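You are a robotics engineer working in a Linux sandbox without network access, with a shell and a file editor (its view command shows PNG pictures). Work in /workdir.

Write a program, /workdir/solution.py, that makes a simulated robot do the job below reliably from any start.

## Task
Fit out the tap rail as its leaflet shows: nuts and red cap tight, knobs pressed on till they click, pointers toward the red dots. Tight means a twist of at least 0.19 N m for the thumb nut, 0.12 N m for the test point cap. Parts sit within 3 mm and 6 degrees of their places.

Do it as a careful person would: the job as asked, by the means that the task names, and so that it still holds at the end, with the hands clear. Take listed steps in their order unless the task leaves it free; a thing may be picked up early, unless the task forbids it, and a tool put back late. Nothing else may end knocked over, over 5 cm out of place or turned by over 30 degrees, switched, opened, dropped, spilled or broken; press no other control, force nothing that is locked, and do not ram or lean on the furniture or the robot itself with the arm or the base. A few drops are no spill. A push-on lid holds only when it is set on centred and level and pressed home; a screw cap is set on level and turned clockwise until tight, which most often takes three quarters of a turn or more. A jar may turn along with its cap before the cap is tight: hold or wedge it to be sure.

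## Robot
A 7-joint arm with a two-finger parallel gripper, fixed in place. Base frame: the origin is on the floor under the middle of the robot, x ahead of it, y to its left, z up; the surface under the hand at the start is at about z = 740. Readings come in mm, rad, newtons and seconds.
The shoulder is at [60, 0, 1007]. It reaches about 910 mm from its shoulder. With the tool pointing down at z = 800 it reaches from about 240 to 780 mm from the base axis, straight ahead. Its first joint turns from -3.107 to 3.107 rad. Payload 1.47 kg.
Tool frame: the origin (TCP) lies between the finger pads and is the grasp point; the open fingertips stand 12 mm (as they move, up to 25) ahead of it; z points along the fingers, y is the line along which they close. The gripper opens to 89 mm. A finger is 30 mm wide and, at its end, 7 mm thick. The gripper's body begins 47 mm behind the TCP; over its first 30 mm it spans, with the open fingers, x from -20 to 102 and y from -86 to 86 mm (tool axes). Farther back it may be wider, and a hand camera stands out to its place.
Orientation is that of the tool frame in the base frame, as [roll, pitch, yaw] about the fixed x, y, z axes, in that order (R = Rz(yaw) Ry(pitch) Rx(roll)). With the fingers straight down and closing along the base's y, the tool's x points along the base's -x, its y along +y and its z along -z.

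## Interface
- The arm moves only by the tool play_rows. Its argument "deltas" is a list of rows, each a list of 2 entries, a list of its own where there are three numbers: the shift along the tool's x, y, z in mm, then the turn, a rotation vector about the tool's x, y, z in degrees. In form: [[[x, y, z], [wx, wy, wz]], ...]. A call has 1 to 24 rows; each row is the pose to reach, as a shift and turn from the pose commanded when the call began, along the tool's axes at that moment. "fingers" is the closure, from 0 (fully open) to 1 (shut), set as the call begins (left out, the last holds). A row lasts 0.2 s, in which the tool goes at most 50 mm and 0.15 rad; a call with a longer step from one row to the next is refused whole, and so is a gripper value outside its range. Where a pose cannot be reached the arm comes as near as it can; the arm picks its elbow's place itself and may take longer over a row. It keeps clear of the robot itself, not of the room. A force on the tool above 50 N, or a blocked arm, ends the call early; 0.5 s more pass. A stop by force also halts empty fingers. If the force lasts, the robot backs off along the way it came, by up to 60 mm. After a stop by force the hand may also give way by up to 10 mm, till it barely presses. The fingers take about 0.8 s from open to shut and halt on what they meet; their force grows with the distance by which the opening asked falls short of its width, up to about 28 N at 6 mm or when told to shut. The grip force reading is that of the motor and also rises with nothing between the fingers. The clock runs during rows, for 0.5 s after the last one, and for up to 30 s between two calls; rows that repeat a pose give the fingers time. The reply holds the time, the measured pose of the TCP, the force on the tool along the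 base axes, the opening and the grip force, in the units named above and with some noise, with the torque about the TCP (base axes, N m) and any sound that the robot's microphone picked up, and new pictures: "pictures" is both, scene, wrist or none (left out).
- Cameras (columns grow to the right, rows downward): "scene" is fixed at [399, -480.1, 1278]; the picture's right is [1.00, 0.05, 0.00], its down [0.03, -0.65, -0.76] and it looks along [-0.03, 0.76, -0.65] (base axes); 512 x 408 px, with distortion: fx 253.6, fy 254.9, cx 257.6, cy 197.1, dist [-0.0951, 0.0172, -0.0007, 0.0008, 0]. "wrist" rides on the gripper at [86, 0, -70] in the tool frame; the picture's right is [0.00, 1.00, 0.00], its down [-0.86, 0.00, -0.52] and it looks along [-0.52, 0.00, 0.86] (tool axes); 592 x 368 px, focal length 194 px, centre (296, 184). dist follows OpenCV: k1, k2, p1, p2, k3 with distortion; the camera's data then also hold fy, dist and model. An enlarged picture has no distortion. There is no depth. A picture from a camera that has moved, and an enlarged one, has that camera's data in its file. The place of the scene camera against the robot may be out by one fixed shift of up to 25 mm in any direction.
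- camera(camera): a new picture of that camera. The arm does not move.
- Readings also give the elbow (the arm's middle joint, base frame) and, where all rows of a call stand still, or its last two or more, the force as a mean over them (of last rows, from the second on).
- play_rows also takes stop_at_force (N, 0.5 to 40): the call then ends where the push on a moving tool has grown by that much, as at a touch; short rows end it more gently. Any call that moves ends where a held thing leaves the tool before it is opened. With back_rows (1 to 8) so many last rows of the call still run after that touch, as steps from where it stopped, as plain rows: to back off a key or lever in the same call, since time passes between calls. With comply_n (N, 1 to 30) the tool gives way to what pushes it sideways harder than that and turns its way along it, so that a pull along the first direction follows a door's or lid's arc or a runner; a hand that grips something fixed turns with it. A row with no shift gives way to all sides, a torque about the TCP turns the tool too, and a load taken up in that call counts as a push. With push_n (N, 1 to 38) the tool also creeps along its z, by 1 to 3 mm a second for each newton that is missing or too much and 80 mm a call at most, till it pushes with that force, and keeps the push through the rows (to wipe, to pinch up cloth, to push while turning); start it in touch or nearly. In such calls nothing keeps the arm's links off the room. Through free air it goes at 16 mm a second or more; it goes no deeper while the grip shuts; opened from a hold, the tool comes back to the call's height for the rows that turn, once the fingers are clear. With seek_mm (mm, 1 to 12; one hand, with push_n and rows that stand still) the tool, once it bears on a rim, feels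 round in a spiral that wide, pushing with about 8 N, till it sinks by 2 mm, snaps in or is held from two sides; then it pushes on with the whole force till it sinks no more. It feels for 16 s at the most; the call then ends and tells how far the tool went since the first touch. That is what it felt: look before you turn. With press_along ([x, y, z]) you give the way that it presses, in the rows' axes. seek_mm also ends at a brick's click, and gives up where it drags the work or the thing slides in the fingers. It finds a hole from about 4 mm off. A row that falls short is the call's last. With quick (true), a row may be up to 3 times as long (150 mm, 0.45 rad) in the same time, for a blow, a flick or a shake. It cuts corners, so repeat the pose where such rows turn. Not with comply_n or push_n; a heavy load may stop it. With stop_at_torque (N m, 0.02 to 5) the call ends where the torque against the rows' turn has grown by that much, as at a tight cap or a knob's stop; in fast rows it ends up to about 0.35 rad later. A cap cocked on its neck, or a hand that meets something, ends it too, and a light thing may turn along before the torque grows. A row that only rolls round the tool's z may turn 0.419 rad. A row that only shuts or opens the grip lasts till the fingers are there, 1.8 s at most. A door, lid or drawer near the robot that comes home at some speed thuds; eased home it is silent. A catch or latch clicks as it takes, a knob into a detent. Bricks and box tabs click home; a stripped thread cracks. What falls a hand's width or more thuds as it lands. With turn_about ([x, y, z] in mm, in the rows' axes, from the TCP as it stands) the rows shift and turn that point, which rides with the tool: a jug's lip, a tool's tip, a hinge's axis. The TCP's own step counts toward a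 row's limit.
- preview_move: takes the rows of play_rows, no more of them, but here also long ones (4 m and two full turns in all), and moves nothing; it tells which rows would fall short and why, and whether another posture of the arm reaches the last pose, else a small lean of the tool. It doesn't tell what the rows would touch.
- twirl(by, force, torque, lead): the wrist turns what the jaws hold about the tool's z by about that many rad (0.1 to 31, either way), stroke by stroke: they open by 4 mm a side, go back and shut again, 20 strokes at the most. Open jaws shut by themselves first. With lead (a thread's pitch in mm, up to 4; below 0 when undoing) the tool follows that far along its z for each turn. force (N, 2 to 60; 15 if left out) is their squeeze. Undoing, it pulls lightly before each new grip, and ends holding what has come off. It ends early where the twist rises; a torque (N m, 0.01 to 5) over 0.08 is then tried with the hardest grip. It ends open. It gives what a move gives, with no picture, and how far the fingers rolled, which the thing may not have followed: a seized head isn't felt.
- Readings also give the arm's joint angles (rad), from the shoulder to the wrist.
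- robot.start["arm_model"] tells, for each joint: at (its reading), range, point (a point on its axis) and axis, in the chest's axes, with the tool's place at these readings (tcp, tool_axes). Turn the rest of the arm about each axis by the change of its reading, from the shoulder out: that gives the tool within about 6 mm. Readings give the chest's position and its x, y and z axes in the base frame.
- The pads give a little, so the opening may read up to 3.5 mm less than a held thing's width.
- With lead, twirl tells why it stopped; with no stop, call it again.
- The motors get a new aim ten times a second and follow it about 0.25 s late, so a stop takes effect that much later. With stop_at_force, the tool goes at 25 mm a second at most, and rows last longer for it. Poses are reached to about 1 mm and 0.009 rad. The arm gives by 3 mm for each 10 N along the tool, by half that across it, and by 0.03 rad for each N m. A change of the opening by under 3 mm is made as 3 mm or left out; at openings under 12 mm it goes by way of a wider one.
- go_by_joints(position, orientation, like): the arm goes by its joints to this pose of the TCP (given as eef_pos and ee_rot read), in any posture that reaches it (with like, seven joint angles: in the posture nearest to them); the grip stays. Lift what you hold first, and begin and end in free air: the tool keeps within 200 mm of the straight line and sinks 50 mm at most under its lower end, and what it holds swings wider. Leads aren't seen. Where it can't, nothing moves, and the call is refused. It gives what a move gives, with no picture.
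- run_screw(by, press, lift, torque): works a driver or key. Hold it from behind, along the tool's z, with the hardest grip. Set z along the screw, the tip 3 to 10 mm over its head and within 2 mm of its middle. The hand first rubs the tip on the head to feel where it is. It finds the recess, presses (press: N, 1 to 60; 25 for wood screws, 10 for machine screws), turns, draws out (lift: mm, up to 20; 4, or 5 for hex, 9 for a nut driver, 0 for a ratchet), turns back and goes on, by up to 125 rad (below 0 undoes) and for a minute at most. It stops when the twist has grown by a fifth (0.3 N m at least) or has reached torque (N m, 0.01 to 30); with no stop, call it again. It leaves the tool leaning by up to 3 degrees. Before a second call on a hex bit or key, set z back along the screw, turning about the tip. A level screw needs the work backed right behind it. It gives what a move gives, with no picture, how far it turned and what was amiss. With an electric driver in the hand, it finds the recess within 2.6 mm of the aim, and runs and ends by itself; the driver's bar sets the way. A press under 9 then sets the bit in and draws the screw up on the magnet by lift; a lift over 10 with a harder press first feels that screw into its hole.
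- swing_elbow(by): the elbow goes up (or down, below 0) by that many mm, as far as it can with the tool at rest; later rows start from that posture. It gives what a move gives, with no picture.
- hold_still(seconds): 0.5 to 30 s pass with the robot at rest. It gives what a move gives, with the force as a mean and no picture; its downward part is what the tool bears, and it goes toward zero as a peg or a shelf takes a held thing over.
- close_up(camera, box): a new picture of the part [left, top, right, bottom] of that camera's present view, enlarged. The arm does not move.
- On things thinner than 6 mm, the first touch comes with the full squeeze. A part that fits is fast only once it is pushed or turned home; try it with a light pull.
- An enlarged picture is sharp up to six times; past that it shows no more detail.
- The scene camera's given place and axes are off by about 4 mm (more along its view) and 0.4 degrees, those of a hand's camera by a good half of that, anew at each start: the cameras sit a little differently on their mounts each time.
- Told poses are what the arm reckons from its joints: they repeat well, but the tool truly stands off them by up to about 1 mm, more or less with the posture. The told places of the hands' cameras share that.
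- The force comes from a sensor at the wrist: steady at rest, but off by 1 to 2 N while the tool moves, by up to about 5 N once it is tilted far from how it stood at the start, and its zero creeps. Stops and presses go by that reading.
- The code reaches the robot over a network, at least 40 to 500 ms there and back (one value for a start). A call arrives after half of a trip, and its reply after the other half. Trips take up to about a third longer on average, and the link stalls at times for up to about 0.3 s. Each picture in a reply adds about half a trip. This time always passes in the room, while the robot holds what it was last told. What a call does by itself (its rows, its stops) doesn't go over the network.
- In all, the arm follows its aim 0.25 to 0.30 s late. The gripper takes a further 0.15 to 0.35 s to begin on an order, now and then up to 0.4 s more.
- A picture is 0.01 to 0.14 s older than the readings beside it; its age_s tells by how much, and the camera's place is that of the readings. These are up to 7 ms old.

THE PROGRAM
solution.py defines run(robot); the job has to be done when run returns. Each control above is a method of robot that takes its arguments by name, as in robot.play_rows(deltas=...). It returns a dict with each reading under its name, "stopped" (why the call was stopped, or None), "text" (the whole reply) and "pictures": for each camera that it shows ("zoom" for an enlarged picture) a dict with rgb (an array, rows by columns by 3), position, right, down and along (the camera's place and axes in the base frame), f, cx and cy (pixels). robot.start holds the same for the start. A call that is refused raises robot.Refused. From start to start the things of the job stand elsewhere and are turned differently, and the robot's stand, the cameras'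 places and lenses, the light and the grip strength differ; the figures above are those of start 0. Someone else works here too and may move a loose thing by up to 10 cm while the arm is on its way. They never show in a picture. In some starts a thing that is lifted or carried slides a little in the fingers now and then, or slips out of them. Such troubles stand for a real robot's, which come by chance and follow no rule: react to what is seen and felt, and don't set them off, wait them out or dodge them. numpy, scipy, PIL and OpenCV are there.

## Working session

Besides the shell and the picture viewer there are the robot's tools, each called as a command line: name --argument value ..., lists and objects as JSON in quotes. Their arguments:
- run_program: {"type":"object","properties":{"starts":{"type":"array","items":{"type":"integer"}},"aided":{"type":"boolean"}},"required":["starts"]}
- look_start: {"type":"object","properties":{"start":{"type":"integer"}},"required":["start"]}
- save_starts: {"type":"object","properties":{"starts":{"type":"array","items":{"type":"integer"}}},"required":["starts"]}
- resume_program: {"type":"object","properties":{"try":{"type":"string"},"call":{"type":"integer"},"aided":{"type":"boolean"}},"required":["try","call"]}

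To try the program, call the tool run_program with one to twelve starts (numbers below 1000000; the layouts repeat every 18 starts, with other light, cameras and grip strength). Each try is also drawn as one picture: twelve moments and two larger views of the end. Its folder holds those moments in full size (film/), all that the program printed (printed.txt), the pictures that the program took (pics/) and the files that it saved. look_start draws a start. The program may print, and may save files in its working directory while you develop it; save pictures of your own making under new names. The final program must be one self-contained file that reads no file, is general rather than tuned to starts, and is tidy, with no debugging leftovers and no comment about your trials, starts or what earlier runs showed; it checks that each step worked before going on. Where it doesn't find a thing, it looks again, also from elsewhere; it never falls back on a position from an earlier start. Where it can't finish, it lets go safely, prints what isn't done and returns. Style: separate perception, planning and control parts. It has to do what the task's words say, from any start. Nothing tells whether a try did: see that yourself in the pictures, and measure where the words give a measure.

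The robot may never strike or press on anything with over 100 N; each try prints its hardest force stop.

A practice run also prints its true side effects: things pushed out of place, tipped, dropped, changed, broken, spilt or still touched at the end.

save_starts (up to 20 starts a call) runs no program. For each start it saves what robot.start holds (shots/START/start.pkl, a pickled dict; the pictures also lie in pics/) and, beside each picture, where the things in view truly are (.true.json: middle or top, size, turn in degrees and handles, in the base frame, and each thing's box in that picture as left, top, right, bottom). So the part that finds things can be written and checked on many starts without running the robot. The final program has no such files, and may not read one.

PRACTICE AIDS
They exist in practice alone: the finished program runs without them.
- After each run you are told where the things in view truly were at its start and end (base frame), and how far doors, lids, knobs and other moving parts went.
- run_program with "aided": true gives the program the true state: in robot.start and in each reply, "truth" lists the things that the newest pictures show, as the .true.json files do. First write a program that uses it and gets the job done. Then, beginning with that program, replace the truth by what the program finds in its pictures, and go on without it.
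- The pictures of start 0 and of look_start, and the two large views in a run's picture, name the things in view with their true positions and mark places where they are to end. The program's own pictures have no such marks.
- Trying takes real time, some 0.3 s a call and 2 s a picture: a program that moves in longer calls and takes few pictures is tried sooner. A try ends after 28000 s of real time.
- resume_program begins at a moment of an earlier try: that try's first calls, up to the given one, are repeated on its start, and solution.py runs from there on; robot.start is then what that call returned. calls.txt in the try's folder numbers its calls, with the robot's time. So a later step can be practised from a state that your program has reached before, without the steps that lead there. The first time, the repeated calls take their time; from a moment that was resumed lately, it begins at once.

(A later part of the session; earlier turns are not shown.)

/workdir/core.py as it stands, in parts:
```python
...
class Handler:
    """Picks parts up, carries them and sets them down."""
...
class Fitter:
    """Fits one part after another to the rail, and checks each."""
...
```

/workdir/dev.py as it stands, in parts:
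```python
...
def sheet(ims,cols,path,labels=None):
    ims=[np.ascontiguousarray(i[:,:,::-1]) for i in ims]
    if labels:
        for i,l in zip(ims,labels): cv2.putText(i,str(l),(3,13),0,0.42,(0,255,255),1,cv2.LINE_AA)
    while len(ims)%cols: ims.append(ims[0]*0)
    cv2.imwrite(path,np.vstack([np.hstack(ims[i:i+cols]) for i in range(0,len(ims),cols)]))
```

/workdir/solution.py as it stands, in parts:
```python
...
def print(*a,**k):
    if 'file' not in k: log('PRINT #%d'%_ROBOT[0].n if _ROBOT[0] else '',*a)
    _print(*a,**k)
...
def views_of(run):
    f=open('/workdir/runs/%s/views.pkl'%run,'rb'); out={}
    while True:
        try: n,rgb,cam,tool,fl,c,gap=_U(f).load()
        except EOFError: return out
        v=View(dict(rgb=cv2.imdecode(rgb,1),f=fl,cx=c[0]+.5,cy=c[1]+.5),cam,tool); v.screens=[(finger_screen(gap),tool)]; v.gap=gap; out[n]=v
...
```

```bash
cd /workdir; cut -c1-210 runs/028_start14/log.txt
```

```text
   fit_rail 0.55 [645.34  14.47 738.67]
   calibrate 9 [642.53  16.06 740.44] -89.76 0.15
   survey 0 knob 0.80 538,-295; knob 0.77 780,-258; knob 0.76 789,-145; bezel 0.82 653,-231; bezel 0.82 493,41; bezel 0.81 548,-78; spark s 0.79 555,-163; thumb n 0.79 608,230; seal 0.77 581,278; seal 0.77 571,
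SEAT 0 red cap at x = 178 on the rail call 49 t 69.5 real 72 j [ 0.76 -0.18  0.04  2.25 -0.28  0.87  0.95]
   next_move red cap direct grip 0 lean 0 clear 12.05 60.0
   look_at red cap [542.68   1.16] -> 0.75 [0.2  0.28 0.25] -0.0
   grasp gap 22.1 28.4 [ 0.15  0.   28.7 ] foot z 0.06
   sight_held 0.69 [-0.16 -0.22  0.07] 0.0 | free 0.73 [-0.68 -0.28  0.77] [0.27 0.28 0.  ]
   sight_pin [-0.69 -0.14 -0.02]
   insert [0.03 0.47 4.62]
   twirl 15.85 the twist at the wrist rose to 811.1
   twist 0.19
   sight_seated 0.71 [-0.09  0.11  0.9 ] 0.0
SEAT 1 seal at x = -70 on the rail call 92 t 216.6 real 212 j [ 0.02  0.61 -0.36  1.61  0.27  0.95  0.92]
   next_move seal direct grip 0 lean 0 clear 12.02 17.64
   look_at seal [580.53 277.93] -> 0.78 [ 0.35  1.08 -0.18] 0.0
   grasp gap 15.1 3.0 [-0.42  0.   27.69] foot z -0.39
   sight_held 0.45 [-0.13 -0.78  0.06] 0.0 | free 0.52 [-0.82 -1.34  0.64] [ 4.52 -0.43  0.01]
   sight_pin [-0.49 -0.26 -0.83]
   insert [-0.15 -0.09 15.95]
   press 26 over floor 1.95 left [0.88 0.68 2.12]
   sight_seated 0.75 [ 0.14  0.2  -0.46] 0.0
SEAT 2 seal at x = 0 on the rail call 135 t 283.1 real 278 j [ 0.09  0.55  0.06  1.7  -0.04  0.9  -0.53]
   next_move seal direct grip 0 lean 0 clear 19.55 60.0
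   look_at seal [571.87  43.54] -> 0.8 [ 0.33  0.29 -0.05] 0.0
PRINT #142 seal at x = 0 on the rail: the seal is not between the fingers
   next_move seal direct grip 0 lean 0 clear 19.21 60.0
   look_at seal [572.2   43.83] -> GONE
   next_move seal direct grip 0 lean 0 clear 11.19 60.0
   look_at seal [542.63 -23.95] -> 0.79 [-0.25 -0.34  0.2 ] 0.0
   grasp gap 16.8 1.4 [ 0.45  0.   28.13] foot z -0.84
   sight_held 0.53 [-0.11 -0.16  0.11] 0.0 | free 0.61 [-2.37 -0.18  2.39] [ 0.24 -2.07  0.01]
   sight_pin [-0.55  0.09 -0.44]
   insert [ 0.16  0.25 15.15]
   press 26 over floor 1.55 left [ 0.35 -0.22  0.81]
   sight_seated 0.72 [-0.15  0.05 -0.99] -0.0
SEAT 3 seal at x = 70 on the rail call 184 t 357.0 real 352 j [ 0.04  0.53 -0.02  1.73  0.02  0.9   0.01]
   next_move seal direct grip 0 lean 0 clear 20.34 60.0
   look_at seal [365.95  98.21] -> 0.81 [-1.73 -2.   -0.25] 0.0
   grasp gap 15.6 2.6 [-0.41  0.   28.1 ] foot z -0.81
   sight_held 0.38 [-0.05  0.46  0.04] -0.0 | free 0.42 [-1.48  0.41  1.63] [-0.71 -0.04  0.  ]
   sight_pin [-0.66  0.23 -0.12]
   insert [ 0.13  0.1  14.34]
   press 26 over floor 1.23 left [ 0.27 -0.09  0.9 ]
   sight_seated 0.67 [-0.3   0.18 -1.33] -0.0
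SEAT 4 tap at x = -70 on the rail call 226 t 422.2 real 415 j [-0.04  0.54 -0.07  1.71  0.05  0.9   0.22]
   next_move tap direct grip 0 lean 0 clear 60.0 60.0
   look_at tap [467.48 153.13] -> 0.69 [-0.22  1.27 -0.06] 1.49
   grasp gap 7.9 27.6 [-0.99  0.   56.37] foot z -1.86
   sight_held 0.55 [ 0.59 -0.06  0.02] 0.22 | free 0.59 [-0.16 -0.43  0.22] [ 0.59 -1.17  0.19]
   sight_pin [ 0.1  -0.06 -0.29]
   insert [-0.65  0.46 -0.33]
   sight_seated 0.64 [-0.65  0.04 -0.49] -0.19
SEAT 5 tap at x = 0 on the rail call 252 t 466.6 real 453 j [ 0.09  0.5   0.06  1.67 -0.03  0.97  0.16]
   next_move tap direct grip 0 lean 0 clear 10.33 58.24
   look_at tap [655.52 204.74] -> 0.62 [-0.23  0.75 -0.47] -1.52
   grasp gap 7.9 28.2 [-1.53  0.   55.08] foot z -0.58
   sight_held 0.5 [0.53 0.16 0.04] 1.02 | free 0.57 [-0.15 -0.16 -0.35] [ 0.5  -2.07 -0.75]
   sight_pin [0.09 0.32 0.06]
   insert [ 0.15  0.25 -1.32]
   sight_seated 0.66 [-0.4  0.1 -0.4] -0.21
SEAT 6 tap at x = 70 on the rail call 277 t 507.8 real 489 j [ 0.    0.48  0.03  1.7  -0.02  0.95  0.04]
   next_move tap RELOCATE to [546.96 150.66 740.44] grip 0 lean 14 clear 60.0 34.71
   look_at tap [718.25 264.15] -> 0.56 [-0.16  0.4  -0.12] -1.66
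   grasp gap 7.9 28.1 [-15.84   0.    56.89] foot z -1.64
   next_move tap direct grip 0 lean 0 clear 18.96 60.0
   look_at tap [546.96 150.66] -> 0.67 [ 0.8   0.25 -0.15] 0.33
   grasp gap 7.9 27.9 [-0.26  0.   55.88] foot z -1.38
   sight_held 0.53 [ 0.62 -0.26  0.04] -0.84 | free 0.59 [ 0.1  -0.11 -0.56] [-0.38 -2.06  0.9 ]
   sight_pin [-0.32  0.25  0.12]
   insert [ 0.5   0.16 -0.99]
   sight_seated 0.66 [ 0.4   0.12 -1.05] 0.3
SEAT 7 spark switch at x = -70 on the rail call 317 t 579.6 real 552 j [-0.1   0.49  0.01  1.69 -0.    0.96 -0.28]
   next_move spark switch direct grip 0 lean 0 clear 6.94 60.0
   look_at spark switch [ 555.4  -162.86] -> 0.79 [ 0.88  0.21 -0.32] 1.28
   grasp gap 31.2 27.8 [-0.05  0.   29.41] foot z -0.93
   sight_held 0.54 [-0.2  -0.1   0.16] 0.75 | free 0.59 [-1.15 -0.08  1.29] [-0.28  0.13 -0.6 ]
   sight_pin [-0.17  0.6  -1.14]
   insert [0.22 0.52 1.04]
   sight_seated 0.74 [ 0.49 -0.06  1.07] -0.74
SEAT 8 spark switch at x = 0 on the rail call 341 t 619.2 real 587 j [ 0.1   0.51  0.06  1.68 -0.03  0.96  0.17]
   next_move spark switch direct grip 0 lean 0 clear 22.46 57.68
   look_at spark switch [ 570.82 -222.83] -> 0.81 [-0.3   0.23  0.04] 0.17
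   grasp gap 30.8 27.9 [-0.07  0.   29.27] foot z -0.79
   sight_held 0.58 [-0.18 -0.04  0.17] 0.43 | free 0.63 [-1.02 -0.04  1.2 ] [-0.36  0.15 -0.25]
   sight_pin [ 0.34  0.31 -0.07]
   insert [-0.08 -0.07 -0.31]
   sight_seated 0.75 [-0.05 -0.05  0.26] -0.61
SEAT 9 spark switch at x = 70 on the rail call 365 t 661.9 real 629 j [-0.01  0.48  0.04  1.71 -0.02  0.94  0.05]
   next_move spark switch direct grip 0 lean 0 clear 21.57 35.48
   look_at spark switch [ 732.7  -186.57] -> 0.75 [ 0.58 -1.05 -0.39] 0.49
   grasp gap 30.8 28.3 [ 0.    0.   29.21] foot z -0.73
   sight_held 0.56 [-0.43 -0.    0.13] 1.31 | free 0.6 [-1.4  -0.06  1.27] [-0.35  0.22 -1.04]
   sight_pin [ 0.19  0.01 -0.09]
   insert [ 0.12  0.5  -0.09]
   sight_seated 0.76 [-0.07  0.08 -0.56] -0.43
SEAT 10 control panel at x = 0 on the rail call 389 t 701.7 real 668 j [-0.11  0.5   0.02  1.69 -0.01  0.96 -0.08]
   next_move control panel direct grip 3 lean 5 clear 28.38 13.29
   look_at control panel [788.57  58.75] -> 0.88 [ 0.35 -0.09  0.03] 0.33
   grasp gap 54.4 27.6 [ 4.27  0.   26.56] foot z -0.52
   sight_held 0.83 [-0.05 -0.77  0.18] 0.02 | free 0.85 [-0.06 -0.94 -0.01] [ 4.45  0.11 -0.03]
   insert [ 0.24  0.18 -0.18]
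   sight_seated 0.92 [ 0.05  0.22 -0.16] 0.15
SEAT 11 thumb nut at x = -112 on the rail call 411 t 738.0 real 703 j [-0.25  0.47  0.31  1.76 -0.18  0.9  -1.44]
   next_move thumb nut direct grip 0 lean 0 clear 31.8 60.0
   look_at thumb nut [543.98 225.96] -> 0.72 [-0.02  0.01 -0.04] -0.0
   grasp gap 25.6 27.8 [-0.2   0.   30.03] foot z -1.34
   sight_held 0.73 [ 0.02 -0.12  0.03] -0.0 | free 0.76 [-0.8   0.    0.67] [-0.69 -1.16 -0.  ]
   sight_pin [-0.03 -0.76 -1.34]
   insert [-0.79  0.27  7.15]
   twirl 17.45  855.3
   twirl 15.71  853.0
   twirl 1.83 the twist at the wrist rose to 852.0
   twist 0.27
   sight_seated 0.61 [-0.44  0.39  1.39] 0.0
SEAT 12 thumb nut at x = 122 on the rail call 450 t 943.7 real 915 j [ 0.35  0.52 -0.17  1.6   0.1   1.04  1.04]
   next_move thumb nut direct grip 0 lean 0 clear 10.58 36.74
   look_at thumb nut [606.99 230.98] -> 0.77 [ 0.06 -0.36 -0.43] -0.0
   grasp gap 25.6 27.4 [-0.04  0.   29.38] foot z -0.68
   sight_held 0.79 [-0.08 -0.07  0.12] -0.0 | free 0.82 [-0.85 -0.06  0.88] [-0.03 -0.41  0.  ]
   sight_pin [-0.71 -0.4  -0.41]
   insert [-0.18  0.36  6.08]
   twirl 17.45  854.2
   twirl 15.71  851.7
   twirl 1.9 the twist at the wrist rose to 851.7
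   twist 0.28
   sight_seated 0.69 [-0.11  0.31  0.34] 0.0
SEAT 13 bezel at x = -70 on the rail call 489 t 1153.3 real 1099 j [ 0.06  0.52 -0.29  1.63  0.18  1.03  1.21]
   next_move bezel direct grip 0 lean 0 clear 13.54 60.0
   look_at bezel [494.6   40.68] -> 0.71 [-0.15  0.28 -0.41] 0.0
   grasp gap 36.8 27.9 [-1.    0.   27.09] foot z -0.52
   sight_held 0.79 [-0.08 -0.1   0.09] -0.0 | free 0.81 [-0.56 -0.09  0.58] [-0.14 -0.59  0.  ]
   sight_pin [-0.01  0.35 -1.11]
   insert [0.03 0.84 0.89]
   sight_seated 0.73 [0.05 0.31 0.05] 0.0
SEAT 14 bezel at x = 0 on the rail call 513 t 1192.6 real 1136 j [ 0.12  0.49  0.03  1.66 -0.01  1.   -0.72]
   next_move bezel direct grip 0 lean 0 clear 9.9 60.0
   look_at bezel [548.11 -77.84] -> 0.65 [-0.03  0.17 -0.04] -0.0
   grasp gap 36.8 27.7 [-0.63  0.   27.73] foot z -1.17
   sight_held 0.79 [-0.09 -0.14  0.11] -0.0 | free 0.81 [-0.6  -0.11  0.66] [-0.18 -0.49  0.  ]
   sight_pin [0.35 0.54 0.06]
   insert [ 0.26 -0.01 -0.34]
   sight_seated 0.65 [ 0.13 -0.01 -0.74] 0.0
SEAT 15 bezel at x = 70 on the rail call 537 t 1232.8 real 1173 j [ 0.11  0.47 -0.1   1.69  0.06  0.98 -0.01]
   next_move bezel direct grip 0 lean 0 clear 11.93 19.65
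   look_at bezel [ 653.21 -230.3 ] -> 0.69 [-0.06 -0.77 -0.25] -0.0
   grasp gap 35.5 27.7 [-1.05  0.   28.26] foot z -1.69
   sight_held 0.79 [-0.01 -0.16  0.06] 0.0 | free 0.8 [-0.53 -0.14  0.59] [-0.16 -0.6  -0.  ]
   sight_pin [ 0.35 -0.02 -0.27]
   insert [ 0.24  0.85 -0.29]
   sight_seated 0.62 [ 0.2  -0.05 -0.38] -0.0
SEAT 16 knob at x = -70 on the rail call 561 t 1273.5 real 1215 j [-0.01  0.48 -0.1   1.67  0.05  0.99 -0.13]
   next_move knob direct grip 0 lean 0 clear 60.0 -4.13
   look_at knob [ 537.68 -295.36] -> 0.8 [ 0.06 -0.08 -0.59] -1.87
   grasp gap 34.0 28.1 [-0.41  0.   33.3 ] foot z -1.0
   sight_held 0.65 [-0.19 -0.17  0.08] 0.92 | free 0.66 [-0.45 -0.19  0.29] [ 0.07 -0.42 -0.92]
   sight_pin [-0.29  0.32 -1.49]
   insert [-0.09 -0.06  1.97]
    HEARD #593 snap
   press 46 over floor 3.55 left [0.03 0.13 0.98]
   sight_seated 0.81 [0.26 0.49 0.42] -0.19
SEAT 17 knob at x = 0 on the rail call 597 t 1337.4 real 1277 j [ 0.04  0.45  0.13  1.61 -0.07  1.08 -0.85]
   next_move knob RELOCATE to [ 563.6  -239.27  740.44] grip 0 lean 14 clear 51.72 22.03
   look_at knob [ 789.74 -145.97] -> 0.82 [-0.64  0.16 -0.39] -3.71
   grasp gap 34.0 28.1 [-10.33   0.    34.4 ] foot z -0.69
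   next_move knob direct grip 0 lean 0 clear 21.97 41.03
   look_at knob [ 563.6  -239.27] -> 0.86 [ 0.92 -0.21 -0.6 ] -0.45
   grasp gap 34.0 27.9 [ 0.05  0.   33.24] foot z -0.95
   sight_held 0.66 [-0.43 -0.14  0.13] 0.15 | free 0.7 [-0.53 -0.14  0.41] [ 0.05  1.13 -0.15]
   sight_pin [ 0.15  0.68 -0.58]
   press 24 over floor -0.43 left [-0.33  0.13  0.04]
   insert [0.49 0.17 1.67]
    HEARD #648 snap
   press 46 over floor 2.74 left [-0.18 -0.08  0.57]
   sight_seated 0.77 [ 0.26  0.05 -0.31] 0.31
SEAT 18 knob at x = 70 on the rail call 652 t 1436.1 real 1372 j [ 0.07  0.43 -0.05  1.64  0.02  1.08  0.02]
   next_move knob RELOCATE to [ 563.6  -239.27  740.44] grip 0 lean 14 clear 60.0 15.32
   look_at knob [ 779.75 -257.71] -> 0.83 [-0.25 -0.45  0.06] 0.47
   grasp gap 33.1 26.8 [-9.91  0.   35.12] foot z -1.29
   next_move knob direct grip 0 lean 0 clear 32.26 36.18
   look_at knob [ 563.6  -239.27] -> 0.86 [ 0.42  0.62 -0.75] -0.54
   grasp gap 33.1 27.6 [-0.23  0.   32.66] foot z -0.37
   sight_held 0.59 [-0.52 -0.16  0.25] 0.25 | free 0.69 [-0.92 -0.15  0.91] [-0.08  0.84 -0.25]
   sight_pin [ 0.45 -0.27 -0.16]
   insert [-0.37 -0.16  1.21]
    HEARD #700 snap
   press 46 over floor 2.02 left [ 0.24 -0.38  1.21]
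   sight_seated 0.69 [-0.31 -0.09 -0.27] -0.07
PRINT #706 The tap rail is fitted out.
```

```bash
cd /workdir; sed -n '/^SEAT 6/,$p' runs/028_start17/log.txt | cut -c1-210 | head -50
```

```text
SEAT 6 tap at x = 70 on the rail call 268 t 451.8 real 438 j [ 0.24  0.52 -0.05  1.64  0.03  0.99 -0.01]
   next_move tap RELOCATE to [548.3  235.03 741.3 ] grip 0 lean 30 clear 34.95 32.9
   look_at tap [801.55 352.97] -> 0.48 [-0.08  0.5  -0.3 ] 0.55
   grasp gap 8.0 27.8 [-23.99   0.    53.43] foot z 0.39
   next_move tap direct grip 0 lean 0 clear 40.18 60.0
   look_at tap [548.3  235.03] -> 0.56 [-1.38 -0.91  0.05] -0.48
   grasp gap 8.0 28.5 [-0.86  0.   55.86] foot z -1.36
    STOP #298 play_rows stopped in row 5: the held thing left the tool; the commanded pose is now the measured one
    HEARD #298 thud
PRINT #298 tap at x = 70 on the rail: the arm did not arrive: stopped in row 5: the held thing left the tool; the commanded pose is now the measured one
   survey 0 knob 0.85 691,-156; knob 0.81 724,-97; control 0.92 759,176; knob 0.66 622,-159; thumb n 0.83 778,-46; spark s 0.80 533,-174; bezel 0.78 523,-21; bezel 0.78 575,-95; spark s 0.77 553,148; bezel 0.77
   next_move tap direct grip 0 lean 0 clear 19.76 60.0
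   look_at tap [567.56 270.7 ] -> GONE
   survey 0 knob 0.85 691,-156; knob 0.81 725,-97; knob 0.80 623,-159; control 0.91 759,176; spark s 0.83 532,-174; thumb n 0.83 778,-45; bezel 0.79 514,-104; bezel 0.77 522,-21; bezel 0.77 575,-95; spark s 0.7
   next_move tap direct grip 0 lean 0 clear 28.16 60.0
   look_at tap [566.77 268.6 ] -> 0.35 [ 0.81  2.74 -0.2 ] 179.96
   next_move tap direct grip 0 lean 0 clear 25.9 60.0
   look_at tap [567.58 271.34] -> 0.25 [0.32 3.84 0.15] 178.05
   next_move tap direct grip 0 lean 0 clear 23.09 60.0
   look_at tap [567.9  275.18] -> 0.35 [ 0.49 -3.74  0.13] 178.29
   next_move tap direct grip 0 lean 0 clear 25.81 60.0
   look_at tap [568.39 271.44] -> 0.24 [-0.02 -4.33  0.13] -179.41
   next_move tap direct grip 0 lean 0 clear 27.28 60.0
   look_at tap [568.36 267.11] -> 0.34 [-0.09  3.58  0.24] 177.7
   next_move tap direct grip 0 lean 0 clear 26.11 60.0
   look_at tap [568.27 270.69] -> GONE
   survey 0 knob 0.85 691,-156; knob 0.81 724,-98; knob 0.80 623,-159; control 0.92 758,176; thumb n 0.82 778,-46; spark s 0.81 532,-173; spark s 0.77 553,147; bezel 0.77 575,-95; bezel 0.77 523,-21; bezel 0.77
   next_move tap direct grip 0 lean 0 clear 28.4 60.0
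   look_at tap [566.37 268.7 ] -> 0.34 [ 1.62  2.08 -0.14] 179.69
PRINT #384 tap at x = 70 on the rail: no tap could be picked up
   next_move tap direct grip 0 lean 0 clear 25.66 60.0
   look_at tap [568.   270.78] -> 0.25 [ 0.99 -6.65  0.1 ] 178.28
   next_move tap direct grip 0 lean 0 clear 26.67 60.0
   look_at tap [568.99 264.13] -> 0.35 [-1.07  9.49  0.48] -9.39
   next_move tap direct grip 0 lean 0 clear 22.23 60.0
   look_at tap [567.92 273.62] -> 0.34 [ 0.74 -1.69  0.45] -178.98
   next_move tap direct grip 0 lean 0 clear 26.17 60.0
   look_at tap [568.66 271.93] -> 0.26 [-0.    7.5   0.13] 179.86
   next_move tap direct grip 0 lean 0 clear 18.4 60.0
   look_at tap [568.66 279.43] -> 0.42 [ 0.37 -2.01  0.4 ] 179.64
   next_move tap direct grip 0 lean 0 clear 21.88 60.0
   look_at tap [569.03 277.42] -> 0.26 [-2.13  2.88  0.06] -169.38
   next_move tap direct grip 0 lean 0 clear 19.73 60.0
   look_at tap [566.9 280.3] -> 0.4 [ 0.7  -3.27  0.15] 179.09
   next_move tap direct grip 0 lean 0 clear 24.6 60.0
   look_at tap [567.6  277.03] -> GONE
PRINT #416 tap at x = 70 on the rail: no tap could be picked up
   survey 0 knob 0.85 691,-156; knob 0.81 724,-97; knob 0.79 623,-159; control 0.92 759,176; thumb n 0.82 778,-46; spark s 0.80 532,-174; bezel 0.78 515,-103; bezel 0.78 523,-21; bezel 0.78 575,-95; spark s 0.7
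   next_move tap direct grip 0 lean 0 clear 28.19 60.0
   look_at tap [566.66 268.65] -> 0.35 [1.08 2.27 0.  ] -179.43
```

```bash
cd /workdir; for r in 028_start14 028_start17; do stat -c '%y %n' runs/$r/solution.py runs/$r/ck0.pkl runs/$r/ck6.pkl runs/$r/log.txt runs/$r/film.png; done; cat > tmp/t.py <<'E'
from tmp.pv import *
V=views_of('028_start17'); K=sorted(V); print(K)
ks=[k for k in K if k>298]
W=views_of('028_start14')
sheet([V[ks[5]].rgb,V[ks[6]].rgb,W[139].rgb if 139 in W else V[ks[13]].rgb,W[142].rgb],2,'tmp/a.png')
E
./py tmp/t.py
```

```text
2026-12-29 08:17:29.616224093 +0000 runs/028_start14/solution.py
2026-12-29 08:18:42.325046306 +0000 runs/028_start14/ck0.pkl
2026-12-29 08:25:39.494968423 +0000 runs/028_start14/ck6.pkl
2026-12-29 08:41:59.616219584 +0000 runs/028_start14/log.txt
1970-01-01 00:00:00.000000000 +0000 runs/028_start14/film.png
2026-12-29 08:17:29.612680823 +0000 runs/028_start17/solution.py
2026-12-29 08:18:33.531626569 +0000 runs/028_start17/ck0.pkl
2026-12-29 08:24:48.799971856 +0000 runs/028_start17/ck6.pkl
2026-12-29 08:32:59.111587697 +0000 runs/028_start17/log.txt
1970-01-01 00:00:00.000000000 +0000 runs/028_start17/film.png
[3, 6, 9, 12, 15, 18, 21, 24, 27, 31, 34, 37, 40, 43, 46, 49, 53, 59, 62, 83, 87, 92, 98, 101, 124, 127, 131, 137, 140, 163, 167, 171, 183, 187, 193, 196, 219, 222, 226, 232, 235, 243, 247, 251, 257, 260, 268, 271, 276, 290, 294, 302, 305, 308, 311, 314, 317, 320, 324, 327, 330, 333, 336, 339, 342, 346, 350, 354, 358, 362, 366, 369, 372, 375, 378, 381, 384, 388, 392, 395, 399, 403, 407, 412, 416, 420, 423, 426, 429, 432, 435, 438, 442, 446, 450, 454, 457, 460, 463, 466, 469, 472, 476, 487, 491, 495, 498, 501, 504, 507, 510, 514, 525, 529]
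```

View /workdir/tmp/a.png

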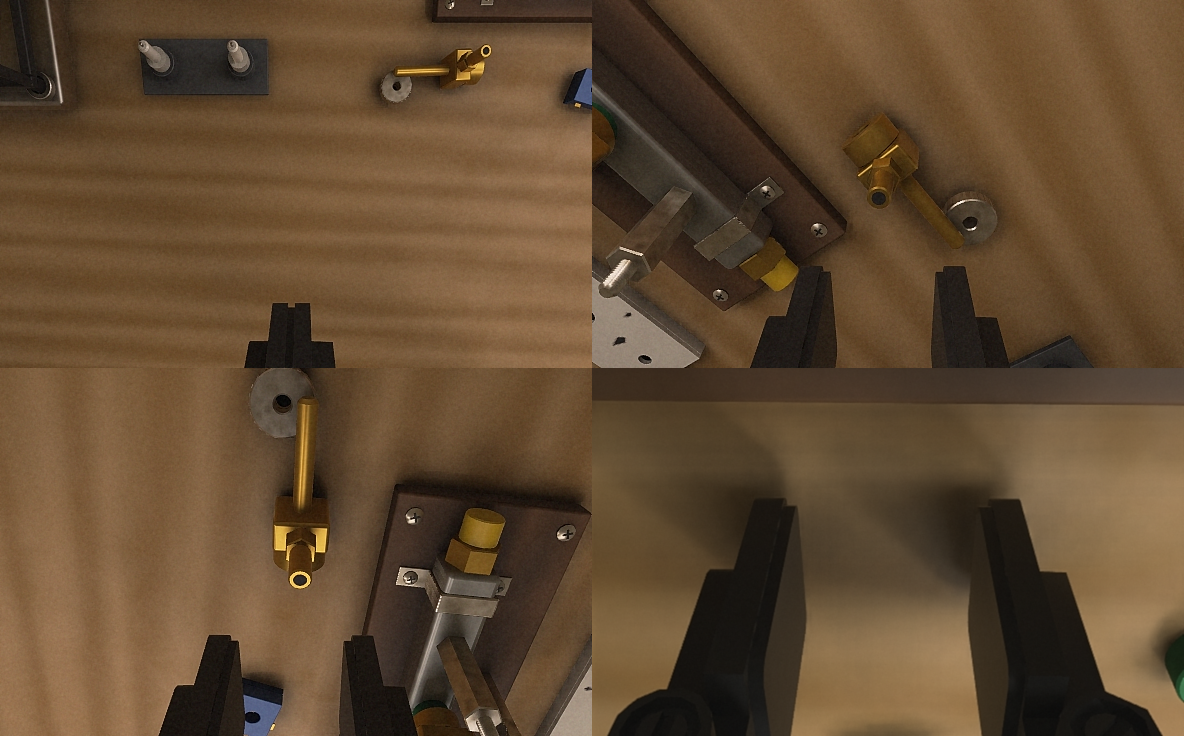

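```bash
cd /workdir; cat > exp.py <<'E'
Fitter.ATTEMPTS=3
_fetch=Handler.fetch
def fetch(self,kind,goal):
    try: _fetch(self,kind,goal)
    except Setback as e:
        if 'could be picked' in str(e) or 'was found' in str(e): raise SystemExit
        raise
Handler.fetch=fetch
_r2=run
def run(robot):
    try: _r2(robot)
    except SystemExit: print('aborted')
E
./mkexp
```

```text
(no output)
```

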